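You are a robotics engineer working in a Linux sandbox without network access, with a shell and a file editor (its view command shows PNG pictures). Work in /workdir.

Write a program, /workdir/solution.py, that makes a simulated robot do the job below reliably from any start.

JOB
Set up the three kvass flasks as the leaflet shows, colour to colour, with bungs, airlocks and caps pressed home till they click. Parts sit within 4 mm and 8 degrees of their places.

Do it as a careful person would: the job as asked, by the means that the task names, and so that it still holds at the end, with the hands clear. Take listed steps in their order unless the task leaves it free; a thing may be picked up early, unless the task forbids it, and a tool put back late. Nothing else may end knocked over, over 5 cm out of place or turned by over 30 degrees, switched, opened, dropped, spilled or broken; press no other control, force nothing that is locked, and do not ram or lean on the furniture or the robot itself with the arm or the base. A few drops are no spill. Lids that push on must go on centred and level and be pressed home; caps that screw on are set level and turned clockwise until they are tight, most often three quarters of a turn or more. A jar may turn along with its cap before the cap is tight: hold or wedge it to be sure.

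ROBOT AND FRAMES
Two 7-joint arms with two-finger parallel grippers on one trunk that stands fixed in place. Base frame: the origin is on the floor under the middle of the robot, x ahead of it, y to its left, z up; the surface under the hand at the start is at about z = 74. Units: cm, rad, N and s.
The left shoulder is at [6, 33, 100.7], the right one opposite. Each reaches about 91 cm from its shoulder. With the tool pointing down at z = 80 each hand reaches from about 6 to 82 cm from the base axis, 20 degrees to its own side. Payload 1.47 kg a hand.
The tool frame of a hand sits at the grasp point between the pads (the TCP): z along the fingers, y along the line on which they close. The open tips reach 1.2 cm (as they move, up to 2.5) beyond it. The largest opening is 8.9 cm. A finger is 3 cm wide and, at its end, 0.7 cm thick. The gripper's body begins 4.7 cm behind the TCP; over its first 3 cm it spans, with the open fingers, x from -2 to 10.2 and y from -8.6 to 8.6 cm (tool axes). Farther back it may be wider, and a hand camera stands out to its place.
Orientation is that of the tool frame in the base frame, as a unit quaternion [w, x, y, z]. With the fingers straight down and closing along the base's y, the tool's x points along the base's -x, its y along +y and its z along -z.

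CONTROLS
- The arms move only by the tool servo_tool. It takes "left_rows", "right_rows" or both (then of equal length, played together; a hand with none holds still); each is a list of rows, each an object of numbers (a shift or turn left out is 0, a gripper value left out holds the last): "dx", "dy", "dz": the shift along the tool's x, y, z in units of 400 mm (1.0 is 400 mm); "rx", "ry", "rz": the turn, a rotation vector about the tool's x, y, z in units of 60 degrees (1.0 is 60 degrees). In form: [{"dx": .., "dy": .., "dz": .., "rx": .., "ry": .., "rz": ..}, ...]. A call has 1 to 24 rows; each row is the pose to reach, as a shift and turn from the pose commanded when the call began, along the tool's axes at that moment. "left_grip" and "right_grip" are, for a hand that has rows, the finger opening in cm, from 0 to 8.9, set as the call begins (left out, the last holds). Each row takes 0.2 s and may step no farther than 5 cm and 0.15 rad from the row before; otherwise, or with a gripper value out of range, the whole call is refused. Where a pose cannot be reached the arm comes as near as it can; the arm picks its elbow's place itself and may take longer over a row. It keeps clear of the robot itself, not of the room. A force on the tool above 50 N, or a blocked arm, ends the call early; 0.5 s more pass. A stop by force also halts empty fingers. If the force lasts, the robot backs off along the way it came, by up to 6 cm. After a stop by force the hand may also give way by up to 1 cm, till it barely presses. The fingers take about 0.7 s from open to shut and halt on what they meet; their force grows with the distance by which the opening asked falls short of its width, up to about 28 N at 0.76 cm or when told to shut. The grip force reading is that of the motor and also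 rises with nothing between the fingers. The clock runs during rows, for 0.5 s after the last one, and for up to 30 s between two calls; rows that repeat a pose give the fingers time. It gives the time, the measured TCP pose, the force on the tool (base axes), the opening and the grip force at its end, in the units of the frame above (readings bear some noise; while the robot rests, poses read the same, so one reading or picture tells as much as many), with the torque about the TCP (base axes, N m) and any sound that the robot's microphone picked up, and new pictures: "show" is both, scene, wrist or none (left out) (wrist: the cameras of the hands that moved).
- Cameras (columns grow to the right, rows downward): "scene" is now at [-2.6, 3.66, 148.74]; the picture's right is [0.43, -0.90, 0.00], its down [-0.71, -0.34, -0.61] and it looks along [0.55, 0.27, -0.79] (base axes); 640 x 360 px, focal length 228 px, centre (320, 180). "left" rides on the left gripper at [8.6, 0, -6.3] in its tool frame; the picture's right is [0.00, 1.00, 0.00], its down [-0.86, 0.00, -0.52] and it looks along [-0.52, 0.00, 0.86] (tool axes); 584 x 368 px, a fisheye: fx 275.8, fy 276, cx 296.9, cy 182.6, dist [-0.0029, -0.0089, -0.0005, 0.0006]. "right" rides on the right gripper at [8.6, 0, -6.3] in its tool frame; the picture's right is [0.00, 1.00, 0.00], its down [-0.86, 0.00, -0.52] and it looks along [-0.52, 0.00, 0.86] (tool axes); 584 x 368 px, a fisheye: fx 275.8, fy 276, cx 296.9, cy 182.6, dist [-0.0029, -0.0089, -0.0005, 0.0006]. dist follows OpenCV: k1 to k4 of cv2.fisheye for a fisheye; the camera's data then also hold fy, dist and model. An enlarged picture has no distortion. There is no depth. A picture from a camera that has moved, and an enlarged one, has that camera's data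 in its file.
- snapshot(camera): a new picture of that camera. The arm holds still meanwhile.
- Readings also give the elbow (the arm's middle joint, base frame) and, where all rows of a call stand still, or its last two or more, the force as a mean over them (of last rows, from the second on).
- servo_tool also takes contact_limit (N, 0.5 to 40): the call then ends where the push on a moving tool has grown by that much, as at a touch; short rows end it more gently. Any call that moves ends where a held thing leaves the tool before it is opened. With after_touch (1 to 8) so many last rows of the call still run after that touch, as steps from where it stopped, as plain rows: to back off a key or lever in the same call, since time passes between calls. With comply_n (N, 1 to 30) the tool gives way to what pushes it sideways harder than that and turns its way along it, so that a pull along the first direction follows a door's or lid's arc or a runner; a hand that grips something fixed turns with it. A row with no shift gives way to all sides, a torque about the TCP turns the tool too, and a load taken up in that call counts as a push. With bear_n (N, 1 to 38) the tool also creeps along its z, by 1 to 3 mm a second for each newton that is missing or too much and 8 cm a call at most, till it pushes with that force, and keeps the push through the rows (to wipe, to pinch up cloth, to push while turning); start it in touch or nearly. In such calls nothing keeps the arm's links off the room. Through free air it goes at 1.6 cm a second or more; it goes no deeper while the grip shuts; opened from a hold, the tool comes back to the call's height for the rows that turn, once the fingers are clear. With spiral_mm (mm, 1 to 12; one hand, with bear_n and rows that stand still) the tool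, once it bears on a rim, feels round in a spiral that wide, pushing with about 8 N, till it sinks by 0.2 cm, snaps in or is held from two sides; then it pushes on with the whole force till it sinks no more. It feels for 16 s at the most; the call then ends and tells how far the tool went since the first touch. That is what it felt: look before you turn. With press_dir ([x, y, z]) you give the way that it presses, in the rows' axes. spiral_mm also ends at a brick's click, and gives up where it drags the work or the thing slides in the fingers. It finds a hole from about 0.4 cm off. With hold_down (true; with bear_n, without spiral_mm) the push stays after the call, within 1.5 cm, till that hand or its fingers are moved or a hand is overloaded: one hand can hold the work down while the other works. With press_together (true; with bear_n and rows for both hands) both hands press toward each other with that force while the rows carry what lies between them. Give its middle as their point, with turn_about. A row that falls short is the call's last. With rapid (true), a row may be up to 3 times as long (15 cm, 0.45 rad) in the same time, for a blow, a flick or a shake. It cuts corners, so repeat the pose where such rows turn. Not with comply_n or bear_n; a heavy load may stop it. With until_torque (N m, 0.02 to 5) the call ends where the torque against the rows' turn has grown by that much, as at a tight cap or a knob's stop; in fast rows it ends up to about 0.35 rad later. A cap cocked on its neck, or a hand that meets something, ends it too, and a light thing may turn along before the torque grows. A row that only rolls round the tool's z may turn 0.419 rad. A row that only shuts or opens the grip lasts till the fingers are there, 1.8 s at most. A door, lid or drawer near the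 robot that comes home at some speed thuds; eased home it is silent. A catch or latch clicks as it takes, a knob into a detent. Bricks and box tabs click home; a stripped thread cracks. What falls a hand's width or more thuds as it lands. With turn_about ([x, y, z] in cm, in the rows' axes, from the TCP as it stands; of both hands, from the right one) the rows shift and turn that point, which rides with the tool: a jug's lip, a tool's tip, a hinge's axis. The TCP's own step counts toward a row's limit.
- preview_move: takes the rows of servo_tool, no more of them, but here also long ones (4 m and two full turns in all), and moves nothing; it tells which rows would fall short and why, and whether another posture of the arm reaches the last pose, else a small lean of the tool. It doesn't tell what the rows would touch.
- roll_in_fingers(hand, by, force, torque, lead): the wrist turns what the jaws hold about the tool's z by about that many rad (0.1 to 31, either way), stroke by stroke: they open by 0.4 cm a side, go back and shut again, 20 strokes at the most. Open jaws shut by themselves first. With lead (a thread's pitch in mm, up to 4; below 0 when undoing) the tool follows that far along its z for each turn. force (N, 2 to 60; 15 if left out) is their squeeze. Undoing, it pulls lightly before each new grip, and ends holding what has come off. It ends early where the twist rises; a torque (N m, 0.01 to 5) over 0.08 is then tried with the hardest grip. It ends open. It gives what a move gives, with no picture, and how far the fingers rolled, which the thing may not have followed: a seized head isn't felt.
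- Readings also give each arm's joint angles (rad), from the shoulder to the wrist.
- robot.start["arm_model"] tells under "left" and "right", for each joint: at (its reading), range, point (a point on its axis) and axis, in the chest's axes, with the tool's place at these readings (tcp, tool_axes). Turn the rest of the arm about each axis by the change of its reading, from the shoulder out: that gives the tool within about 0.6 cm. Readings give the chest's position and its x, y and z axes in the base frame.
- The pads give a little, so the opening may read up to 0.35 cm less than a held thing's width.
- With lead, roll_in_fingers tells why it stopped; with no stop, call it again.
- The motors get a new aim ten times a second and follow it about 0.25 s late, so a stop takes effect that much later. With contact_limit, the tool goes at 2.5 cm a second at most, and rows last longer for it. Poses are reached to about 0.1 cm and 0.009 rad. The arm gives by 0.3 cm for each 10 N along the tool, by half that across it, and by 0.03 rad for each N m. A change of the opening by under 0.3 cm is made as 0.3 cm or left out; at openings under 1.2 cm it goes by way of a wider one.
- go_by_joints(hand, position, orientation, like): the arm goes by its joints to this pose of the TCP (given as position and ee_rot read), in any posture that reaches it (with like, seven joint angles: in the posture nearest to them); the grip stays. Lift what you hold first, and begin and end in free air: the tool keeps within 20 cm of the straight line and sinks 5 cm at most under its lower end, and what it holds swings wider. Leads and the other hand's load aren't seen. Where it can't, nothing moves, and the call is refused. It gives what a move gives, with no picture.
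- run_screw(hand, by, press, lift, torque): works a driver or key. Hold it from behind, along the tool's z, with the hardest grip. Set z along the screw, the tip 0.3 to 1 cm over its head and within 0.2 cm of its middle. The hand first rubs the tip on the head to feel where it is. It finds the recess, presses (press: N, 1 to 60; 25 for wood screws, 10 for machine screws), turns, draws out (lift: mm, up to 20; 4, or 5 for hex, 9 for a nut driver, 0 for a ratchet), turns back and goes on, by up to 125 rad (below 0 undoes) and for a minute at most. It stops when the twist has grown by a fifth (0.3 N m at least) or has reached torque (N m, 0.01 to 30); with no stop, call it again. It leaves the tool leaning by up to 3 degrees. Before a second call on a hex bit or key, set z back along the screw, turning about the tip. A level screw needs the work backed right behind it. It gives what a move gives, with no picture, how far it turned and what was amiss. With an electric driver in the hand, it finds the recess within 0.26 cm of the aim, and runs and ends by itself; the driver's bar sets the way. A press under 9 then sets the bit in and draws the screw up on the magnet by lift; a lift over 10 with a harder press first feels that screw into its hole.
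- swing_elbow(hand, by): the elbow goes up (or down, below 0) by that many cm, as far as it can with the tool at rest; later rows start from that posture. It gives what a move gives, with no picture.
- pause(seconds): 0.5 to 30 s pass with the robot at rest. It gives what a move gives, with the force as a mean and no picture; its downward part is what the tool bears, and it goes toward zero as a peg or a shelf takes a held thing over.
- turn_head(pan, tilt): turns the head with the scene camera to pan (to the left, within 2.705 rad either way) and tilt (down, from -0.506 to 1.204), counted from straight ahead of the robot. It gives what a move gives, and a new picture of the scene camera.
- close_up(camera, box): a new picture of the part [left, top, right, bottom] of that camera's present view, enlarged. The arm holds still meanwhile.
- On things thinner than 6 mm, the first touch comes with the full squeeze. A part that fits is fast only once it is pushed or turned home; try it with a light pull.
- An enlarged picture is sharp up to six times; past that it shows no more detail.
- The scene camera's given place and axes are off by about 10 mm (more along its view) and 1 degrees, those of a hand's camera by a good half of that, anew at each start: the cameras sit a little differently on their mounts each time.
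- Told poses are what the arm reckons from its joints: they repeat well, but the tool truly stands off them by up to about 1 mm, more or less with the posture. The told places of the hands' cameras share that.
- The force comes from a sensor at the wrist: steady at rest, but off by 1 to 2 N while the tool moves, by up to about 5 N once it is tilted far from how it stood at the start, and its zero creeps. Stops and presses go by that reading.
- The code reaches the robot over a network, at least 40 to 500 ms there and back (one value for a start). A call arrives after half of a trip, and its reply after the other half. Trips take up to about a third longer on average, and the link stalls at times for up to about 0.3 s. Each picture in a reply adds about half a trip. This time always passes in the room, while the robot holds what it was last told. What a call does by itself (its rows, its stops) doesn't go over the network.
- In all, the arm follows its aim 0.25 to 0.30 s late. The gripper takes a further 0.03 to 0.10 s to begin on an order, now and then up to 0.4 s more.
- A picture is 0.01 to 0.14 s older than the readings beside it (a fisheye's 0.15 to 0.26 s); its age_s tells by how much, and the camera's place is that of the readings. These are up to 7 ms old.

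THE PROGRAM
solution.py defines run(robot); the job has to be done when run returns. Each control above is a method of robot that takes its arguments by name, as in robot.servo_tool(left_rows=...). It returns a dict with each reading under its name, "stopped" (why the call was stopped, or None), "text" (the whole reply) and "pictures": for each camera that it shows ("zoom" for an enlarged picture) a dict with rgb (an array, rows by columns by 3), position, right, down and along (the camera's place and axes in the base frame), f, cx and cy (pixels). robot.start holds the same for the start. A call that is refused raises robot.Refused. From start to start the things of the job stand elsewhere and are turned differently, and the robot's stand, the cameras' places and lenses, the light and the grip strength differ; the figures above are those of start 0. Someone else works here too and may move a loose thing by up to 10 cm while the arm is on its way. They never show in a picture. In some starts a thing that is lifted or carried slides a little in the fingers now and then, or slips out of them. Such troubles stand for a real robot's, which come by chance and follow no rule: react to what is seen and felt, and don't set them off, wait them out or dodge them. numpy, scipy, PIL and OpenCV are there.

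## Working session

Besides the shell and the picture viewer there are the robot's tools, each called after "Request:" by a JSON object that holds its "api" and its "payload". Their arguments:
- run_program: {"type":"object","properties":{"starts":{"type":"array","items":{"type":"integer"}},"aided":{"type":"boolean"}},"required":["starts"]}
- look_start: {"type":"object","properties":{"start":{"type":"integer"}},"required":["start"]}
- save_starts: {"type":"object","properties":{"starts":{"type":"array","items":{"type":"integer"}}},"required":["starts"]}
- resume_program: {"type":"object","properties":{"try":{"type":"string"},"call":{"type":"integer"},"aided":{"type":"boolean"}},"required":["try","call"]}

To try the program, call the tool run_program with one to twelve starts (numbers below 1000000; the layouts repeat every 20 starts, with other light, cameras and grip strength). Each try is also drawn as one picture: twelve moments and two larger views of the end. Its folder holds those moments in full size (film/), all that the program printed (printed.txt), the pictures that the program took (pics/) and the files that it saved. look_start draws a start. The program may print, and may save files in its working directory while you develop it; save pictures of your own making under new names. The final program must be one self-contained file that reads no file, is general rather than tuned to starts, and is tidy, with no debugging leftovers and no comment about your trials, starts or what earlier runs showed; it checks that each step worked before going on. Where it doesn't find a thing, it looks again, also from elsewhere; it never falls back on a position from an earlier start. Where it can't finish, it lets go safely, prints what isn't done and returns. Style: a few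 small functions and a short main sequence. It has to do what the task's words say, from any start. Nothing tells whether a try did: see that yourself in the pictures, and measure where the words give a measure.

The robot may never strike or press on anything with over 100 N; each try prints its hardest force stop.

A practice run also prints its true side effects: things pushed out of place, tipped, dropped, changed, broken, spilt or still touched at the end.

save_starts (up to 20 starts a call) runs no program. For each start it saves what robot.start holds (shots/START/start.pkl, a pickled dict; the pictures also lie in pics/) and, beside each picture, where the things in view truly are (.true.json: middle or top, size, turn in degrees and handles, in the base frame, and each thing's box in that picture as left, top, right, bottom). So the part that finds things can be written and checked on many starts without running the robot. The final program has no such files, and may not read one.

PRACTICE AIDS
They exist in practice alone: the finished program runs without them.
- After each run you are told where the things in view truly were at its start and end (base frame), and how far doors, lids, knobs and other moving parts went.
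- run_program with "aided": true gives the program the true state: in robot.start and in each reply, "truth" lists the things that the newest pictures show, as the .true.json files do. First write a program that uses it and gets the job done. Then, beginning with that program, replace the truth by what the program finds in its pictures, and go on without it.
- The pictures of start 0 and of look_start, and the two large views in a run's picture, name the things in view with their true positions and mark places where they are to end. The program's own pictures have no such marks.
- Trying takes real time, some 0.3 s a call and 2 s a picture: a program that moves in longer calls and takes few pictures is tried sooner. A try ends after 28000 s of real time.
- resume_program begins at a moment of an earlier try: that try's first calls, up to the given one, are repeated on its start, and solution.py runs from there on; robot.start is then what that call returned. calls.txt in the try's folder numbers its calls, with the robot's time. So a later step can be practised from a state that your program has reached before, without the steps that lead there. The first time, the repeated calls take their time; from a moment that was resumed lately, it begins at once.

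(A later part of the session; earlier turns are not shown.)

```bash
cd /workdir && cat src/g_act.py
```

```text
# ---------------------------------------------------------------- moving and looking

def travel(arm, scene, goal, held=None, **options):
    if not arm.move(*route(arm, scene, arm.pose, goal, held), **options):
        raise Trouble("the arm didn't get through")


def withdraw(arm, scene):
    """Straight up out of whatever the hand is in, then to the resting place."""
    if apart(arm.p, arm.rest.p) > 2:
        arm.move(*route(arm, scene, arm.pose, arm.rest))
        arm.move(arm.within_reach(arm.pose.at_height(arm.rest.p[2])))
        try:
            arm.unwind()
        except arm.robot.Refused:
            arm.move(arm.rest)


def take_turn(arm, arms, scene):
    for other in arms:
        if other is not arm:
            withdraw(other, scene)


def glance(arm, point, yaw, pitch, height, radius):
    """A picture from above everything that stands on the table."""
    goal = viewpoint(point, yaw * arm.side, pitch, height)
    arm.move(*[arm.within_reach(q) for q in arm.pose.towards(goal, 10, 20)])
    return arm.look(point, radius)


def overview(arm, middle, turn=0):
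    """Pictures of this arm's half of the table."""
    return [glance(arm, middle + [x, y * arm.side, 0], yaw + turn, pitch, middle[2] + 35, 33)
            for x, y, yaw, pitch in ((-8, 10, 40, -15), (-4, 27, 80, -20), (16, 27, 30, 0))]


def find_stand(arm):
    for x, y, yaw in ((50, 8, 30), (45, 0, 70), (60, 20, 50), (40, 25, 30), (50, -15, 30)):
        view = glance(arm, np.array([x, y, TABLE]), yaw, -12, TABLE + 37, 36)
        wells = spot_wells(view, TABLE + STAND_SIZE[2])
        if wells:
            return Scene(wells), view
    raise Trouble("the stand is nowhere to be seen")


def survey(arms):
    """Finds the stand, calibrates each hand's camera on it and maps the table."""
    for arm in arms:
        arm.move(arm.pose.at_height(arm.rest.p[2]), replace(arm.pose, p=arm.rest.p), grip=OPEN)
        arm.unwind()
    scene, first = find_stand(arms[0])
    middle, views, found = scene.stand.foot, [first], []
    for arm in arms:
        views += overview(arm, middle)
        for stances in (((140, -5), (90, -25), (25, 12)), ((60, 0), (120, -15), (30, -15))):
            views += [glance(arm, middle + 2 * UP, yaw, pitch, middle[2] + 31, 20) for yaw, pitch in stances]
            learn_table_colour(arm, views[-2], middle)
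            wells = calibrate(arm, [view for view in views if view.arm is arm], TABLE + STAND_SIZE[2])
            if wells:
                found.append(wells)
                break
        else:
            raise Trouble(f"the {arm.name} camera can't make out the stand")
        arm.move(*[arm.within_reach(q) for q in arm.pose.towards(arm.rest, 10, 20)])
    scene = Scene({c: replace(found[0][c], foot=(found[0][c].foot + found[1][c].foot) / 2) for c in COLOURS})
    scene.furniture = spot_furniture(views, scene.stand)
    scene.learn([flask for view in views for flask in spot_flasks(view, scene.table, scene.stand.hulls())])
    scene.learn([thing for view in views for thing in scene.spot(view)])
    return scene


def search(arms, scene, kind, colour):
    """The loose things of that sort; while there is none, the hands look over the table again from other sides."""
    for turn, arm in itertools.product((0, 45, 100), sorted(arms, key=lambda a: -apart(a.p, a.rest.p))):
        things = [t for t in scene.loose if (t.kind, t.colour) == (kind, colour)]
        if things:
            return things
        take_turn(arm, arms, scene)
        arm.move(arm.within_reach(arm.pose.at_height(scene.table + 35)), grip=OPEN)
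        scene.learn([thing for view in overview(arm, scene.stand.foot, turn) for thing in scene.spot(view)])
    raise Trouble("it is nowhere to be seen")


def unhidden(view, thing, others):
    """A mask of the picture without the fingers and the things that stand before the given one."""
    rim = thing.circles(thing.shape.profile, 8)[0].reshape(-1, 3)
    rays = rim[:, None] + (view.eye - rim)[:, None] * np.linspace(0.05, 1, 24)[:, None]
    return view.clear_of([h for o in others if o.distance(rays).min() < 0 for h in o.hulls()])


# ---------------------------------------------------------------- taking a thing

def choose(arms, scene, things, goal):
    """The best way that an arm can really go: thing, arm, grasp pose, set-down pose and where the thing is put."""
    ways = [(*way, goal, thing) for thing in things for way in transfers(arms, scene, thing, goal)]
    for direct_only in (True, False):
        if not direct_only:
            ways += [(*way, thing) for thing in things[:2] for way in detours(arms, scene, thing, goal)]
        ways.sort(key=lambda way: way[0])
        for _ in range(12):
            if not ways or direct_only and ways[0][0] > 7:
                break
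            _, arm, grasp, put, place, thing = ways.pop(0)
            take_turn(arm, arms, scene)
            high = [arm.within_reach(q.at_height(put.p[2] + HOVER)) for q in (grasp, put)]
            way = [*route(arm, scene, arm.pose, grasp.shifted(HOVER * UP)), grasp, high[0]]
            if arm.reaches([*way[:1], *way[1:-4][::3], *way[-4:], high[1], put]):
                return thing, arm, grasp, put, place
    raise Trouble("no way to take it there")


def pick(arm, scene, thing, grasp):
    """Takes a loose thing and lifts it; returns it as it lies in the tool frame."""
    travel(arm, scene, arm.within_reach(grasp.shifted(HOVER * UP)), grip=opening(thing))
    view = arm.look(thing.middle, 14)
    seen = fit(view, thing, on_table(thing, 0.6), unhidden(view, thing, scene.obstacles(thing)))
    scene.loose.remove(thing)
    scene.learn(scene.spot(view) + [seen] * (seen.trust > 0.45))
    thing = next((t for t in scene.loose if same(t, thing) and apart(t.middle, thing.middle) < 1.5
                  and t.axis @ thing.axis > 0.95), None)
    if thing is None:
        raise Trouble("it isn't where it was")
    grasp = grasp_pose(thing, grasp.yaw, grasp.pitch, scene.table)
    if prices(arm, scene, [grasp], thing, scene.obstacles(thing))[0] > 30:
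        raise Trouble("something is in the way")
    scene.loose.remove(thing)
    arm.move(grasp.shifted((HOVER - 3) * UP))
    if not arm.move(grasp, step=1.0, contact_limit=6):
        arm.move(arm.pose.shifted(4 * UP))
        raise Trouble("the fingers met something")
    view = arm.look(thing.middle, thing.shape.height / 2 + 2.5)
    seen = fit(view, thing, on_table(thing, 0.4))
    if seen.trust < 0.3 or share_of_colour(view, seen) < 0.5 or apart(seen.middle, thing.middle) > 0.5:
        raise Trouble("it is gone from between the fingers")
    if apart(seen.middle, thing.middle) > 0.12:
        arm.move(grasp_pose(seen, grasp.yaw, grasp.pitch, scene.table))
    arm.set_jaws(thing.shape.width + 0.3)
    arm.set_jaws(0)
    held = into_hand(seen, arm.p, arm.R)
    if not -0.4 - 0.7 * thing.shape.soft < arm.gap - thing.shape.width < 0.35:
        arm.set_jaws(opening(thing))
        raise Trouble("the jaws didn't shut on it")
    arm.move(arm.pose.shifted(4 * UP))
    return replace(held, foot=held.foot * [1, 0, 1], axis=unit(held.axis * [1, 0, 1]))


def share_of_colour(view, thing):
    """How much of a thing's outline is filled with its colour."""
    shown = replace(thing, kind="foam", colour="foam") if thing.kind == "flask" else thing
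    mask = paint(view.size, [view.project(h) for h in shown.hulls()])
    return float((view.tint(shown.colour) * mask).sum() / max(mask.sum(), 1))


def holds(arm, held):
    return 0.6 * held.shape.width < arm.gap < held.shape.width + 0.5


def check_hold(arm, held):
    if not holds(arm, held):
        raise Trouble("it slipped out of the fingers")


def measure_held(arm, held):
    """How the thing lies in the fingers: as before, unless a picture shows that it has slid."""
    view = arm.look(out_of_hand(held, arm.p, arm.R).at(0.55 * held.shape.height), held.shape.height / 2 + 2.5)
    check_hold(arm, held)
    x, y, z = view.R.T
    thing, clear = out_of_hand(held, view.p, view.R), view.clear_of([])
    view.squash = min(1.0, (arm.gap + 0.08) / held.shape.width) if held.shape.soft else 1.0
    best = fit(view, thing, twists([0.06 * x, 0.05 * y, 0.06 * z]), clear)
    for span, tilt in ((0.4, 0), (1.3, 0), (1.3, -0.2), (1.3, 0.2), (1.3, -0.4), (1.3, 0.4)):
        slid = fit(view, thing.moved(0, tilt * y), twists([span * x, 0.05 * y, span * z], [0.12 * y]), clear)
        slid = fit(view, slid, twists([0.3 * x, 0.05 * y, 0.3 * z], [0.1 * y]), clear)
        best = slid if slid.trust > max(best.trust + 0.1, 0.45) else best
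        if best.trust > 0.8:
            break
    view.squash = 1.0
    return into_hand(best, view.p, view.R) if best.trust > 0.3 else held


# ---------------------------------------------------------------- putting a thing in its place

def locate(view, thing, span, others):
    """Fits a thing whose height is known; the flatter the view, the more its size tells how far away it is."""
    seen = fit(view, thing, twists(level(span) + [0.15 * UP]), unhidden(view, thing, others))
    sight = unit(seen.middle - view.eye)
    foot = seen.foot + sight * (thing.foot - seen.foot)[2] * sight[2] / (sight[2] ** 2 + 0.12)
    return replace(seen, foot=np.r_[foot[:2], thing.foot[2]])


def measure_stack(arm, scene, colour, base, held):
    """Corrects the place of a stack by a picture of one of its parts; tells whether it was seen."""
    view, stack = arm.look(base.at(0.7 * base.shape.height), 7), scene.stacks[colour]
    others = [out_of_hand(held, arm.p, arm.R), *(o for o in scene.obstacles(*stack) if isinstance(o, Thing))]
    seen = locate(view, base, 0.5, others)
    shift = (seen.foot - base.foot) * (seen.trust > 0.3)
    for thing in stack[1:] or stack:
        thing.foot = thing.foot + shift
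    return seen.trust > 0.3


def press_home(arm):
    """Presses down harder and harder till it clicks, then eases off; tells whether it clicked."""
    start = arm.p[2]
    for force in (12, 20, 27, 33, 38):
        if "snap" in arm.sounds or start - arm.p[2] > 0.9:
            break
        arm.bear_down(force)
    arm.bear_down(1.5)
    return "snap" in arm.sounds


def let_go(arm, thing):
    arm.set_jaws(opening(thing))
    arm.move(arm.within_reach(arm.pose.shifted(7 * UP)))


def insert(arm, scene, held, colour, yaw):
    """Lines the held part up over its seat and lowers it in; returns how it then lies in the fingers."""
    stack = scene.stacks[colour]
    base = stack[min(STEPS.index(held.kind), STEPS.index("bell"))]
    entry = max(t.top[2] for t in stack) - scene.seat(held.kind, colour).foot[2]
    for _ in range(4):
        over = carry_pose(held, scene.seat(held.kind, colour), yaw).shifted((entry + 5.5) * UP)
        travel(arm, scene, arm.within_reach(over), held)
        held = measure_held(arm, held)
        if not measure_stack(arm, scene, colour, base, held):
            continue
        arm.move(carry_pose(held, scene.seat(held.kind, colour), yaw).shifted((entry + 1.0) * UP))
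        held = measure_held(arm, held)
        seated = carry_pose(held, scene.seat(held.kind, colour), yaw)
        fingers = seated.p[2] + min(s[:3] @ seated.R[2] - s[3] for s in hand_spheres(held.shape.width))
        short = max(0, base.at(7.3)[2] - fingers) if held.kind == "bell" else -0.3
        arm.move(seated.shifted((entry + 0.5) * UP))
        arm.sounds = ""
        arm.move(seated.shifted(short * UP), step=0.3, contact_limit=4)
        check_hold(arm, held)
        if held.kind in CLICKING and arm.p[2] - seated.p[2] > 0.5:
            arm.move(seated.shifted(short * UP), step=0.2, contact_limit=9)
        if held.kind in CLICKING and arm.p[2] - seated.p[2] > 0.5:
            arm.bear_down(8, spiral_mm=4)
        if arm.p[2] - seated.p[2] < max(short, 0) + 0.5:
            return held
        arm.move(arm.pose.shifted(2 * UP))
    raise Trouble("it won't go in")


def press_with_tips(arm, scene, thing):
    """Presses a part that is already set in with the shut finger tips."""
    poses = [arm.wound(Pose(thing.top - attitude(yaw, pitch)[:, 2] * finger_tip(0), yaw, pitch))
             for yaw in range(0, 360, 15) for pitch in (0, 10, 20)]
    room = clearance(arm, poses, hand_spheres(0), scene.obstacles(thing), scene.table)
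    on_top = poses[np.argmin([strain(arm, q) + 0.1 * q.pitch for q in poses] + 9 * ramp(room, 0.6, 0))]
    travel(arm, scene, on_top.shifted(3 * UP))
    arm.set_jaws(0)
    arm.sounds = ""
    arm.move(on_top.shifted(-0.6 * UP), step=0.4, contact_limit=4)
    clicked = press_home(arm)
    arm.move(arm.pose.shifted(4 * UP))
    arm.set_jaws(opening(thing))
    return clicked


def put_in_place(arm, scene, held, colour, yaw):
    held = insert(arm, scene, held, colour, yaw)
    clicked = held.kind not in CLICKING or ("snap" in arm.sounds if held.shape.soft else press_home(arm))
    let_go(arm, held)
    thing = scene.seat(held.kind, colour)
    view = arm.look(thing.middle, thing.shape.height / 2 + 3)
    seen = locate(view, thing, 0.3, scene.loose)
    if seen.trust < 0.25 or share_of_colour(view, seen) < 0.4:
        raise Trouble("it isn't in its place")
    scene.stacks[colour].append(seen)
    if not (clicked or press_with_tips(arm, scene, seen) or press_with_tips(arm, scene, seen)):
        print(f"The {seen} was pressed as hard as the arm can, but no click was heard.")


def lay_down(arm, scene, held, goal, yaw):
    """Sets the held thing on the table."""
    travel(arm, scene, carry_pose(held, goal, yaw).shifted(5 * UP), held)
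    held = measure_held(arm, held)
    arm.move(carry_pose(held, goal, yaw).shifted(-0.1 * UP), step=0.4, contact_limit=4)
    let_go(arm, held)
    scene.loose.append(goal)


def recover(arm, scene, held):
    """After a mishap: lays down what the hand still holds, or else looks where it fell."""
    if holds(arm, held):
        axes = [heading(a) for a in range(0, 360, 30)] if held.kind == "airlock" else [UP]
        goals = [resting(held.kind, held.colour, spot, axis) for spot in free_spots(scene) for axis in axes]
        (_, pose), goal = min(((set_downs(arm, scene, held, goal, [])[0], goal) for goal in goals), key=lambda w: w[0][0])
        return lay_down(arm, scene, held, goal, pose.yaw)
    scene.fallen.add((held.kind, held.colour))
    below = np.r_[arm.p[:2], scene.table]
    arm.move(arm.within_reach(arm.pose.at_height(scene.table + 31)))
    arm.set_jaws(OPEN)
    views = [glance(arm, below, yaw, -12, scene.table + 31, 20) for yaw in (30, 110)]
    scene.learn([thing for view in views for thing in scene.spot(view)])


def install(arms, scene, kind, colour):
    """Brings one part to its place, trying afresh after each mishap; returns what went wrong, or None."""
    trouble = "it was laid down too often"
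    for _ in range(8):
        goal = scene.seat(kind, colour)
        try:
            thing, arm, grasp, put, place = choose(arms, scene, search(arms, scene, kind, goal.colour), goal)
            held = pick(arm, scene, thing, grasp)
            try:
                check_hold(arm, held)
                if place is goal:
                    return put_in_place(arm, scene, held, colour, put.yaw)
                lay_down(arm, scene, held, place, put.yaw)
            except Trouble:
                recover(arm, scene, held)
                raise
        except Trouble as mishap:
            trouble = str(mishap)
            scene.fallen.add((kind, goal.colour))
            print(f"{colour} {kind}: {trouble}")
    return trouble


def run(robot):
    arms = [Arm(robot, "left"), Arm(robot, "right")]
    try:
        scene = survey(arms)
    except Trouble as trouble:
        print(f"Nothing is done: {trouble}.")
        return
    undone = {}
    for kind, colour in itertools.product(STEPS, COLOURS):
        if colour not in undone and (trouble := install(arms, scene, kind, colour)):
            undone[colour] = f"Not done: the {colour} flask, from its {kind} on ({trouble})."
    for arm in arms:
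        withdraw(arm, scene)
    print("\n".join(undone.values()) or "All three flasks are set up.")
```

```bash
cd /workdir && cat src/c_vision.py src/d_stand.py src/e_spot.py
```

```text
# ---------------------------------------------------------------- pictures

def ramp(x, low, high):
    return np.clip((x - low) / (high - low), 0, 1)


def paint(size, polygons):
    """A mask of the convex hulls of point sets given in pixels."""
    mask = np.zeros(size, np.uint8)
    for points in polygons:
        cv2.fillConvexPoly(mask, cv2.convexHull(np.int32(np.clip(points, -9e3, 9e3) * 16)), 1, shift=4)
    return mask


def sample(image, uv):
    flat = np.float32(uv).reshape(-1, uv.shape[-2], 2)
    return cv2.remap(image, flat, None, cv2.INTER_LINEAR).reshape(uv.shape[:-1] + image.shape[2:])


class View:
    """An enlarged picture of a hand's camera."""

    def __init__(self, picture, arm):
        self.arm, self.p, self.R, self.gap = arm, arm.p, arm.R, arm.gap
        self.f, self.centre = picture["f"], np.array([picture["cx"], picture["cy"]])
        self.light = np.log(cv2.GaussianBlur(np.float32(picture["rgb"]), (0, 0), 0.7) + 4)
        self.size, self.squash = self.light.shape[:2], 1.0

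    @property
    def eye(self):
        return self.p + self.R @ (CAMERA_PLACE + self.arm.mount[:3])

    @property
    def axes(self):
        return self.R @ CAMERA_AXES @ Rotation.from_rotvec(self.arm.mount[3:]).as_matrix()

    def from_eye(self, points):
        return (points - self.eye) @ self.axes

    def project(self, points):
        seen = self.from_eye(points)
        return self.centre + self.f * seen[..., :2] * [self.squash, 1] / np.maximum(seen[..., 2:], 0.5)

    def tint(self, name):
        """How well each pixel matches a colour, judged against the colour of the table top."""
        red, green, blue = np.moveaxis(self.light - np.float32(self.arm.table_colour), 2, 0)
        a, b, bright = red - green, blue - green, (red + green + blue) / 3
        lit = ramp(np.maximum(red, blue), -1.3, -0.9)
        if name == "red":
            return ramp(a + 0.9 * b, 0.08, 0.24) * ramp(a, 0.1, 0.22) * lit
        if name == "yellow":
            return ramp(-b - 1.5 * a, 0.08, 0.2) * ramp(a, 0.02, 0.08) * ramp(-b, 0.25, 0.45) * lit
        if name == "blue":
            return ramp(b - a, 0.07, 0.19) * lit
        if name == "black":
            return ramp(bright, -0.3, -0.7)
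        if name == "white":
            return ramp(a - b + 0.22 * bright, 0.04, 0.12) * ramp(a - b, 0.48, 0.38) * ramp(abs(a + b), 0.24, 0.14) * lit
        a0, b0 = {"foam": (0.18, -0.37), "wood": (0.35, -0.48), "table": (0.01, -0.01)}[name]
        return ramp(np.hypot(a - a0, 0.6 * (b - b0)), 0.13, 0.06) * ramp(bright, -1.0, -0.7)

    def clear_of(self, hulls):
        """A mask of the pixels that show neither the robot's own fingers nor one of the given bodies."""
        tip, fingers = finger_tip(self.gap), []
        for side in (-1, 1):
            pad = corners([0, side * (self.gap / 2 + 0.6), tip - 2], [3.2, 1.4, 4.3])
            link = corners([0, side * (self.gap / 2 + 2.5), tip - 6], [3.2, 4.5, 3])
            fingers.append(self.p + np.vstack([pad, link]) @ self.R.T)
        return np.float32(1 - paint(self.size, [self.project(h) for h in [*fingers, *hulls]]))


# ---------------------------------------------------------------- fitting a shape to the edges in a picture

def twists(shifts=(), turns=()):
    """The ways in which a fit may move a thing, each as large as it is likely to be."""
    return np.array([np.r_[s, 0, 0, 0] for s in shifts] + [np.r_[0, 0, 0, t] for t in turns])


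def level(span):
    return [span * heading(0), span * heading(90)]


def edge_strength(view, uv, normals, reach):
    """How sharply the picture changes along each normal, from -reach to reach pixels."""
    offsets = np.arange(-reach - 1, reach + 2)[None, :, None] * normals[:, None]
    along = normals[:, None, ::-1] * [1, -1]
    light = sum(sample(view.light, uv[:, None] + offsets + k * along) for k in (-2, -1, 0, 1, 2)) / 5
    return np.linalg.norm(light[:, 2:] - light[:, :-2], axis=2), uv[:, None] + offsets[:, 1:-1]


def best_offset(evidence, slopes, span):
    """The move, within the span, that lays the most points on edges: a random search that narrows down."""
    rng, rows, reach = np.random.default_rng(0), np.arange(len(slopes)), evidence.shape[1] // 2
    tries = rng.uniform(-span, span, (2400, slopes.shape[1]))
    spacing = span * 1.5 / 2400 ** (1 / slopes.shape[1])
    for _ in range(4):
        blur = max(0.7, spacing * np.sqrt((slopes ** 2).sum(axis=1).mean()) / 2)
        smooth = cv2.GaussianBlur(evidence, (2 * int(3 * blur) + 1, 1), blur)
        score = smooth[rows, np.clip(np.rint(tries @ slopes.T).astype(int) + reach, 0, 2 * reach)].mean(axis=1)
        best = tries[np.argsort(-score * (1 - 0.05 * (tries ** 2).mean(axis=1)))[:40]]
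        tries = np.vstack([best, np.repeat(best, 30, axis=0) + rng.normal(0, spacing, (1200, slopes.shape[1]))])
        spacing /= 2
    return best[0]


def nearest_offset(strength, slopes):
    """The small move that lays the points exactly on the edges next to them, and the share that then lie on one."""
    rows, reach = np.arange(len(slopes)), strength.shape[1] // 2
    peak = 1 + np.argmax((strength * np.exp(-2 * np.linspace(-1, 1, 2 * reach + 1) ** 2))[:, 1:-1], axis=1)
    before, on, after = (strength[rows, peak + k] for k in (-1, 0, 1))
    miss = peak - reach + np.clip((before - after) / np.minimum(2 * (before - 2 * on + after), -1e-6), -1, 1)
    sharp, move = ramp(on, 0.02, 0.08) * (on >= 0.9 * np.maximum(before, after)), np.zeros(slopes.shape[1])
    for _ in range(6):
        weight = sharp / (1 + ((miss - slopes @ move) * 4 / reach) ** 2)
        move = np.linalg.solve(slopes.T * weight @ slopes + 10 * np.eye(len(move)), slopes.T * weight @ miss)
    return move, float(np.mean(sharp * (abs(miss - slopes @ move) < reach / 3)))


def fit(view, thing, ways, clear=None):
    """Moves a thing in the given ways till its edges lie on those in the picture; trust tells how many do."""
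    tint = np.maximum(view.tint(thing.colour), view.tint("foam") * (thing.kind == "flask"))
    clear = np.ones(view.size, np.float32) if clear is None else clear
    for span in (1.0, 0.2, 0, 0):
        points, tangents = thing.edges(view.eye)
        shown = sample(clear, view.project(points)[None])[0] > 0.99
        if shown.sum() < max(12, 0.3 * len(points)):
            return replace(thing, trust=0.0)
        points, tangents = points[shown], tangents[shown]
        uv = view.project(points)
        normals = unit(view.project(points + 0.01 * tangents) - uv)[:, ::-1] * [1, -1]
        slopes = np.transpose([100 * ((view.project(points + 0.01 * (w[:3] + np.cross(w[3:], points - thing.middle)))
                                       - uv) * normals).sum(axis=1) for w in ways])
        near = int(np.clip(0.12 * view.f / np.linalg.norm(thing.middle - view.eye), 3, 7))
        strength, places = edge_strength(view, uv, normals, near + int(min(140, span * abs(slopes).sum(axis=1).max())))
        if span:
            own = cv2.dilate(sample(tint, places), np.ones((1, 7)))
            move = best_offset(np.float32(np.tanh(strength / 0.12) * (0.3 + own)), slopes, span)
        else:
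            move, thing.trust = nearest_offset(strength, slopes)
        thing = thing.moved(*(move @ ways).reshape(2, 3))
    return thing


# ---------------------------------------------------------------- finding things by colour and outline

GRID_CORNER, GRID_SIZE, GRID_SCALE = np.array([5.0, -65.0]), (780, 600), 6.0


class Plan:
    """A picture laid flat on the level plane at a given height, as seen from above."""

    def __init__(self, view, z, hulls=()):
        self.view, self.z, self.eye = view, z, view.eye
        cells = np.mgrid[:GRID_SIZE[0], :GRID_SIZE[1]][::-1].transpose(1, 2, 0)
        self.uv = np.float32(view.project(self.place(cells)))
        self.clear = view.clear_of(hulls)
        self.seen = sample(self.clear, self.uv)

    def place(self, cells):
        return np.concatenate([GRID_CORNER + cells / GRID_SCALE, np.full(cells.shape[:-1] + (1,), self.z)], axis=-1)

    def cells(self, points):
        rays = points - self.eye
        return ((self.eye + rays * (self.z - self.eye[2]) / np.minimum(rays[..., 2:], -0.5))[..., :2] - GRID_CORNER) * GRID_SCALE

    def tint(self, name):
        return sample(self.view.tint(name) * self.clear, self.uv)

    def stencil(self, hulls):
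        """The outline of a body as a mask with a margin, and the cell of the mask's corner."""
        polygons = [self.cells(h) for h in hulls]
        low, high = np.vstack(polygons).min(axis=0).astype(int) - 6, np.vstack(polygons).max(axis=0).astype(int) + 7
        return np.float32(paint(np.clip(high - low, 1, 400)[::-1], [p - low for p in polygons])), low


def window(image, low, size):
    """A part of an image, which may reach beyond its border."""
    return cv2.warpAffine(image, np.float32([[1, 0, -low[0]], [0, 1, -low[1]]]), (int(size[1]), int(size[0])))


def match(plan, tint, hulls, reach):
    """Slides a body's outline over a tint: the best shift, the area it explains, and how well it is filled."""
    mask, low = plan.stencil(hulls)
    border = cv2.dilate(mask, np.ones((7, 7))) - mask
    reach = int(reach * GRID_SCALE)
    colour, seen = (window(image, low - reach, np.add(mask.shape, 2 * reach)) for image in (tint, plan.seen))
    gain = cv2.matchTemplate(2 * colour - seen, mask, cv2.TM_CCORR) - 0.5 * cv2.matchTemplate(colour, border, cv2.TM_CCORR)
    u, v = cv2.minMaxLoc(gain)[3]
    colour = colour[v:v + mask.shape[0], u:u + mask.shape[1]]
    filled = (colour * mask).sum() / max(mask.sum(), 1) - 0.5 * (colour * border).sum() / max(border.sum(), 1)
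    return np.array([u - reach, v - reach, 0]) / GRID_SCALE, gain[v, u] / GRID_SCALE ** 2, filled


def spot_wells(view, z):
    """The three coloured rings of the stand, or None."""
    plan, wells = Plan(view, z), {}
    radius = np.hypot(*np.mgrid[-30:31, -30:31]) / GRID_SCALE
    ring, beside = abs(radius - 3.97) < 0.3, abs(abs(radius - 3.97) - 0.8) < 0.2
    for colour in COLOURS:
        likeness = cv2.filter2D(plan.tint(colour), -1, np.float32(ring / ring.sum() - beside / beside.sum()))
        _, best, _, cell = cv2.minMaxLoc(likeness)
        wells[colour] = fit(view, Thing("well", colour, plan.place(np.array(cell)), UP), twists(level(0.4) + [1.5 * UP]), plan.clear)
        if best < 0.2 or wells[colour].trust < 0.5:
            return None
    gaps = sorted(apart(a.foot, b.foot) for a, b in itertools.combinations(wells.values(), 2))
    return wells if np.allclose(gaps, [8.8, 8.8, 17.6], rtol=0.12) else None


def spot_fingers(view):
    ways, roll = 1.1 * view.axes.T, [0.02 * view.axes[:, 2]]
    tries = [fit(view, Fingers(view.p + ways[2] * far, view.R, view.gap), twists(ways)) for far in (-1, 0, 1)]
    return fit(view, max(tries, key=lambda seen: seen.trust), twists(ways / 4, roll))


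def calibrate(arm, views, z):
    """Works out how the camera sits on the hand from several pictures of the stand and the fingers; returns the wells."""
    sightings = []
    for view in views:
        for colour, ring in (spot_wells(view, z) or {}).items():
            floor = fit(view, Thing("floor", colour, ring.foot - WELL_DEPTH * UP, UP), twists(level(0.3) + [UP]))
            sightings += [(view, COLOURS.index(colour), drop, view.project(circle.foot), circle.foot + drop * UP)
                          for circle, drop in ((ring, 0), (floor, WELL_DEPTH)) if circle.trust > 0.7]
    fingers = [view.from_eye(seen.middle) for view in views if (seen := spot_fingers(view)).trust > 0.8]
    if len({view for view, *_ in sightings}) < 3 or not fingers:
        return None

    def misses(x):
        arm.mount, wells = x[:6], np.c_[x[6:12].reshape(3, 2), [x[12]] * 3]
        pixels = [(view.project(wells[i] - drop * UP) - uv) * 400 / view.f for view, i, drop, uv, _ in sightings]
        pitch = np.sort([apart(a, b) for a, b in itertools.combinations(wells, 2)]) - WELL_PITCH * np.array([1, 1, 2])
        return np.r_[np.ravel(pixels), 10 * pitch, 100 * (views[0].from_eye(views[0].p) - np.median(fingers, axis=0))]

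    first = [np.mean([s[4] for s in sightings if s[1] == i], axis=0) for i in range(3)]
    x = least_squares(misses, np.r_[arm.mount, np.ravel([w[:2] for w in first]), z], loss="soft_l1", f_scale=0.5).x
    arm.mount = x[:6]
    calibrate.res = misses(x)
    return {colour: Thing("well", colour, np.r_[x[6 + 2 * i:8 + 2 * i], x[12]], UP) for i, colour in enumerate(COLOURS)}


def learn_table_colour(arm, view, middle):
    """Takes the colour of the table top from round the stand."""
    spots = middle + np.mgrid[-11:11.1:0.5, -21:21.1:0.5, :1].reshape(3, -1).T
    uv = view.project(spots[(abs(spots - middle)[:, :2] > [7, 16]).any(axis=1)])[None]
    light = sample(view.light, uv)[sample(view.clear_of([]), uv) > 0.99]
    arm.table_colour = np.median(light - light[:, 1:2], axis=0) + np.median(light[:, 1])


def spot_block(evidence, plan, size):
    """The foot and yaw of the rectangle that best covers the evidence, with none round it."""
    found = []
    x, y = np.mgrid[-160:161, -160:161][::-1] / GRID_SCALE
    for yaw in np.arange(-12, 12.1, 1.5):
        c, s, _ = heading(yaw)
        beyond = np.maximum(abs(x * c + y * s) - size[0] / 2, abs(y * c - x * s) - size[1] / 2)
        stencil = np.float32(-np.sign(beyond) * (abs(beyond) < 2))
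        _, score, _, cell = cv2.minMaxLoc(cv2.filter2D(evidence, -1, stencil / (stencil > 0).sum()))
        found.append((score, yaw, plan.place(np.array(cell))))
    return max(found, key=lambda f: f[0])


def spot_furniture(views, stand):
    """The leaflet and the wooden rack, as far as they are found."""
    plans = [Plan(view, stand.foot[2]) for view in views]
    table, paper = (np.max([cv2.blur(plan.tint(name), (3, 3)) for plan in plans], axis=0) for name in ("table", "white"))
    score, yaw, place = spot_block(paper * (1 - table) - table, plans[0], LEAFLET_SIZE)
    found = [Block(place, yaw, LEAFLET_SIZE, LEAFLET_LEAN)] if score > 0.4 else []
    spot_furniture.sc = [score]
    plans = [Plan(view, stand.foot[2] + RACK_SIZE[2], stand.hulls()) for view in views]
    wood = sum(plan.tint("wood") for plan in plans) / np.maximum(sum(plan.seen for plan in plans), 1)
    score, yaw, place = spot_block(wood, plans[0], RACK_SIZE)
    spot_furniture.sc += [score]
    return found + [Block(place - RACK_SIZE[2] * UP, yaw, RACK_SIZE)] * (score > 0.4)


def resting(kind, colour, spot, axis):
    """A thing with its middle over a spot of the table, on which it rests."""
    shape = SHAPES[kind]
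    lowest = min(z * axis[2] - r * np.hypot(axis[0], axis[1]) for z, r in shape.profile)
    return Thing(kind, colour, spot - axis * [1, 1, 0] * shape.height / 2 - lowest * UP, axis)


def on_table(thing, span):
    """The ways in which a thing can lie a little differently on the table."""
    if thing.kind == "airlock" and thing.upright:
        return twists(level(span), level(0.05))
    return twists(level(span), [] if abs(thing.axis[2]) > 0.99 else [0.2 * UP])


def spot_colour(plan, colour, guesses):
    """The things that explain the patches of one colour."""
    tint, bare, found = plan.tint(colour), plan.tint("table"), []
    left = np.uint8(cv2.morphologyEx(tint, cv2.MORPH_CLOSE, np.ones((9, 9))) > 0.5)
    for _ in range(12):
        _, radius, _, cell = cv2.minMaxLoc(cv2.distanceTransform(left, cv2.DIST_L2, 3))
        if radius < {"white": 0.6, "foam": 2.0}.get(colour, 0.9) * GRID_SCALE:
            break
        if radius > (2.2 if colour == "white" else 4.5) * GRID_SCALE:
            cv2.floodFill(left, None, cell, 0)
            continue
        sight = plan.place(np.array(cell)) - plan.eye
        placed = [g.moved(plan.eye + sight * (g.middle - plan.eye)[2] / sight[2] - g.middle)
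                  for g in guesses(colour, plan.eye + sight)]
        matches = sorted(((*match(plan, tint, guess.hulls(), 2.5), guess) for guess in placed), key=lambda m: m[1])
        rivals = {(guess.kind, round(guess.axis[2])): (guess.moved(shift), gain, filled) for shift, gain, filled, guess in matches
                  if filled > 0.45 and gain > 0.75 * matches[-1][1]}
        cv2.circle(left, cell, int(radius + 3), 0, -1)
        if not rivals:
            continue
        fits = [(fit(plan.view, guess, on_table(guess, 0.5), plan.clear), gain, filled) for guess, gain, filled in rivals.values()]
        thing, _, filled = max(fits, key=lambda f: f[0].trust * f[1] ** 2)
        mask = paint(GRID_SIZE, [plan.cells(h) for h in thing.hulls()])
        border = cv2.dilate(mask, np.ones((13, 13))) > mask
        thing.trust *= float(filled * ramp(bare[border].sum() / max(plan.seen[border].sum(), 1), 0.05, 0.3))
        if thing.trust > 0.2:
            found.append(thing)
            left[border | (mask > 0)], tint[mask > 0] = 0, 0
    return found


def spot_flasks(view, table, hulls):
    """Flasks are found by their foam; the band tells the colour, where it shows."""
    flasks, clear = [], view.clear_of([])
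    for foam in spot_colour(Plan(view, table + 7.2, hulls), "foam", lambda *_: [Thing("foam", "foam", table * UP, UP)]):
        band = replace(foam, kind="band")
        points, out = band.circles([(4.3, 3.5), (4.8, 3.5), (5.3, 3.5)], 48)
        points = points[:, (out * unit(view.eye - points[1])).sum(axis=1) > 0.12].reshape(1, -1, 3)
        shares = [sample(view.tint(c) * clear, view.project(points)).mean() if points.size > 40 else 0 for c in COLOURS]
        flasks.append(replace(foam, kind="flask", colour=COLOURS[np.argmax(shares)] if max(shares) > 0.4 else "foam"))
    return flasks
```

```bash
cd /workdir && cat dev/hook.py dev/mk.sh dev/sum.py dev/load.py; ls runs tries 2>/dev/null | head -50
```

```text
# ---- development trace
import pickle, traceback, time
_L=open('log.txt','w'); _REC=[]; _T={'now':[], 'clock':0, 'all':{}}
np.set_printoptions(precision=2,suppress=True,linewidth=200)
def _log(*a): print('%6.1f'%_T['clock'],*a,file=_L,flush=True)
def _name(t):
    n=t['name']; return ('white','bell') if 'bell' in n else (n.split()[0],n.split()[-1])
def _true(th):
    c=[t for t in _T['now'] if _name(t)[1]==('flask' if th.kind=='foam' else th.kind) and (th.colour in(_name(t)[0],'foam'))]
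    return min(c,key=lambda t:np.linalg.norm(t['centre']-th.middle)) if c else None
def _cmp(th):
    t=_true(th)
    return f"{th} {th.middle} tilt {np.degrees(np.arccos(np.clip(th.axis[2],-1,1))):.1f} tr {th.trust:.2f}"+(f" ERR {th.middle-t['centre']} truetilt {t['tilt']}" if t else '')
_View=View.__init__
def _vi(s,pic,arm):
    _View(s,pic,arm); s.n=len(_REC)
    _REC.append(dict(hand=arm.name,pic={**pic,'rgb':cv2.imencode('.webp',pic['rgb'][...,::-1],[cv2.IMWRITE_WEBP_QUALITY,101])[1]},p=arm.p,R=arm.R,gap=arm.gap,truth=_T['now'],clock=_T['clock'],mount=arm.mount,table_colour=arm.table_colour,fits=[],where=[f.name for f in traceback.extract_stack()][-5:-2]))
View.__init__=_vi
_fit=fit
def fit(view,thing,ways,clear=None):
    out=_fit(view,thing,ways,clear); who=traceback.extract_stack()[-2].name
    if who in('<listcomp>','locate'): who=traceback.extract_stack()[-3].name
    if who not in('spot_colour','spot_wells','calibrate','spot_fingers'):
        if who!='measure_held': _log(f'   v{view.n} {who}:',_cmp(out),'moved',out.middle-thing.middle)
        _REC[view.n]['fits'].append((who,dict(thing.__dict__),dict(out.__dict__),ways))
    return out
def _wrap(name,fmt):
    f=globals()[name]
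    def g(*a,**k):
        t0=time.process_time()
        try: r=f(*a,**k)
        except Trouble as e: _log(name,'TROUBLE',e); raise
        _log(name,fmt(r,*a)); return r
    globals()[name]=g
_P=lambda q:f"{q.p} y{q.yaw:.0f} p{q.pitch:.0f}"
_wrap('choose',lambda r,*a:f"== {r[0]} {r[1].name} grasp {_P(r[2])} put {_P(r[3])} {'' if r[4] is a[3] else 'DETOUR'}")
_wrap('calibrate',lambda r,a,*_:f"{a.name} {a.mount*[1,1,1,100,100,100]} rms {calibrate.res[:-6].std():.2f} n {len(calibrate.res)} {r and r['yellow'].foot}")
def _mh(r,arm,h):
    t=out_of_hand(r,arm.p,arm.R); return f"v{len(_REC)-1} {_cmp(t)} slid {r.middle-h.middle} {np.degrees(np.arccos(np.clip(r.axis@h.axis,-1,1))):.0f}deg gap {arm.gap}"
_wrap('measure_held',_mh)
def _sv(r,*a):
    _T['now']=list(_T['all'].values()); _T['furniture']=[dict(b.__dict__) for b in r.furniture]
    return f"{len(r.loose)} things, table {r.table:.2f} {[(b.foot,b.yaw) for b in r.furniture]} {np.array(spot_furniture.sc)}\n"+'\n'.join('       '+_cmp(t) for t in r.loose)
_wrap('survey',_sv)
for _n in('pick','insert','press_home','press_with_tips','lay_down','put_in_place','recover'): _wrap(_n,lambda r,*a:r if isinstance(r,bool) else '')
_run=run
def run(robot):
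    class R:
        Refused=robot.Refused; start=robot.start
        def __getattr__(s,n):
            def call(**k):
                try: r=getattr(robot,n)(**k)
                except robot.Refused as e: _log('REFUSED',n,e); raise
                _T['clock']=r.get('clock',_T['clock'])
                if n=='close_up' and 'truth' in r:
                    _T['now']=r['truth']
                    for t in r['truth']: _T['all'][t['name'],tuple(t['centre'])]=t
                ex=[l[:170] for l in r['text'].replace('; the commanded pose is now the measured one','').replace('the force on the tool changed by as much as was asked','touch').split('\n') if l and not l.startswith(('left_','right_','chest','head','clock','left joints','right joints'))]
                if n=='preview_move' and 'every row is in reach' not in r['text']: _log('  preview',ex[-2:])
                if n=='servo_tool':
                    h='left' if 'left_rows' in k else 'right'; o={a:b for a,b in k.items() if 'rows' not in a and a!='press_dir'}
                    if ex or r['stopped'] or 'bear_n' in o or 'contact_limit' in o or o.get(h+'_grip')==0:
                        _log('  ',h[0],o,np.array(r[h+'_position']),'F',r[h+'_force'],'gap',r[h+'_finger_gap'],'elbz',r[h+'_elbow'][2],ex)
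                return r
            return call
    try: _run(R())
    except Exception: _log(traceback.format_exc()); print(traceback.format_exc()[-600:])
    finally: pickle.dump(dict(rec=_REC,furniture=_T.get('furniture')),open('rec.pkl','wb'))
#!/bin/bash
cd /workdir; cat src/*.py > dev/_all.py
if [ "$1" = final ]; then cp dev/_all.py solution.py; else cat dev/_all.py dev/hook.py > solution.py; fi
python3 -m py_compile solution.py && wc -l dev/_all.py
python3 dev/names.py
import sys,re,glob
# sum.py RUNPREFIX : anomalies only
for d in sorted(glob.glob('/workdir/runs/'+sys.argv[1]+'*')):
    L=open(d+'/log.txt').read().split('\n'); out=[]; cur=''; shown=None
    for l in L:
        t=l[:6]; b=l[7:].strip(); bad=False
        if b.startswith('choose =='):
            cur=t+' '+re.sub(r'\s+',' ',b[10:]); bad='DETOUR' in b
            if bad: b=''
        m=re.search(r'ERR \[(.*?)\]',b); tr=re.search(r' tr ([\d.]+)',b)
        if l.startswith('       ') and m and not l[:6].strip():
            e=[float(x) for x in m.group(1).split()]; bad=max(map(abs,e))>.6
        elif m:
            e=[float(x) for x in m.group(1).split()]; bad|=max(map(abs,e))>.3
        if tr and float(tr.group(1))<.4 and l[:6].strip(): bad=True
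        m=re.search(r'slid \[(.*?)\] (\d+)deg',b)
        if m: bad|=max(abs(float(x)) for x in m.group(1).split())>.25 or int(m.group(2))>2
        if b.startswith('survey'): bad=' 15 things' not in b or b.count('array')!=2
        if b.startswith('calibrate'): bad=float(re.search(r'rms ([\d.]+)',b).group(1))>.6 or 'None' in b
        bad|=any(k in b for k in('TROUBLE','REFUSED','Error','spiral','press_home False','preview','thud','left the tool','fall short','blocked','above 50'))
        bad|='stopped' in b and 'touch' not in b
        if b.startswith(('put_in_place TROUBLE',)) and out and 'TROUBLE' in out[-1]: bad=False
        if bad:
            if cur!=shown and cur: out.append('  # '+cur); shown=cur
            if b: out.append(t+' '+re.sub(r'\s+',' ',re.sub(r'elbz [\d.]+','',b))[:int(sys.argv[2]) if len(sys.argv)>2 else 170])
    print('=====',d.split('/')[-1],L[-2][:6] if len(L)>1 else ''); print('\n'.join(out[:int(sys.argv[3]) if len(sys.argv)>3 else 30]))
import sys,types,glob
sys.path.insert(0,'/workdir/dev')
from data import *
src=''.join(open(f).read() for f in sorted(glob.glob('/workdir/src/*.py')))
open('/workdir/dev/_all.py','w').write(src)
import _all as M
from _all import *
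class FakeArm:
    def __init__(s,name): s.name=name; s.mount=np.zeros(6); s.table_colour=np.log([125.,130,134])
def mkviews(rec,arms=None):
    arms=arms or {h:FakeArm(h) for h in('left','right')}; out=[]
    for r in rec:
        a=arms[r['hand']]; a.p,a.R,a.gap=r['p'],r['R'],r['gap']; v=View(r['pic'],a); v.rgb=r['pic']['rgb']; out.append(v)
    return out,arms
def draw(v,things,crop=None,size=400,col=(0,255,0)):
    im=np.ascontiguousarray(v.rgb[...,::-1]); 
    if crop is not None:
        c=v.project(crop[0]); h=crop[1]*v.f/np.linalg.norm(crop[0]-v.eye); lo=c-h; k=size/(2*h)
    else: lo=np.zeros(2); k=size/im.shape[1]
    im=cv2.warpAffine(im,np.float32([[k,0,-lo[0]*k],[0,k,-lo[1]*k]]),(size,size),flags=cv2.INTER_CUBIC)
    for t in things:
        P=t.edges(v.eye)[0] if hasattr(t,'edges') else t
        for u in (v.project(P)-lo)*k:
            if abs(u).max()<5000: cv2.circle(im,(int(u[0]*16),int(u[1]*16)),14,col,-1,cv2.LINE_AA,4)
    return im
def sheet(ims,cols,path='/workdir/dev/m.png'):
    ims=list(ims); ims+= [ims[0]*0]*(-len(ims)%cols)
    cv2.imwrite(path,np.vstack([np.hstack(ims[i:i+cols]) for i in range(0,len(ims),cols)]))
def label(im,s,y=12): cv2.putText(im,s,(3,y),0,.42,(255,0,255),1); return im
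np.set_printoptions(precision=2,suppress=True,linewidth=170)
def runviews(path):
    d=pickle.load(open(path+'/rec.pkl','rb')); out=[]
    for r in d['rec']:
        a=FakeArm(r['hand']); a.p,a.R,a.gap=r['p'],r['R'],r['gap']
        last=[q for q in d['rec'] if q['hand']==r['hand']][-1]; a.mount,a.table_colour=last['mount'],last['table_colour']
        out.append(Lazy(r,a,len(out),path))
    return out
class Lazy:
    def __init__(s,r,a,n,path): s.r,s.a,s.n,s.path=r,a,n,path; s.fits=[(w,Thing(**{k:v for k,v in i.items() if k in('kind','colour','foot','axis','trust')}),Thing(**{k:v for k,v in o.items() if k in('kind','colour','foot','axis','trust')}),ways) for w,i,o,ways in r['fits']]
    def view(s):
        pic=dict(s.r['pic']); pic['rgb']=np.ascontiguousarray(cv2.imdecode(pic['rgb'],1)[...,::-1]); v=View(pic,s.a); v.rgb=pic['rgb']; v.n=s.n; v.truth=s.r['truth']; return v
def tname(t):
    n=t['name']; return ('white','bell') if 'bell' in n else (n.split()[0],n.split()[-1])
def true_of(truth,th):
    c=[t for t in truth if tname(t)[1]==th.kind and th.colour in(tname(t)[0],'foam')]
    return min(c,key=lambda t:np.linalg.norm(t['centre']-th.middle)) if c else None
runs:
002_start1
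003_start1
004_start0
005_start0
006_start0
007_start0
008_start0
009_start0
010_start0
010_start1
010_start2
010_start3
010_start4
010_start5
010_start6
010_start7
010_start8
010_start9
011_start10
011_start5
012_start0
013_start1
013_start2
013_start3
013_start4
014_start10
014_start5
014_start6
014_start7
014_start8
014_start9
015_start10
015_start11
015_start5
015_start8
```

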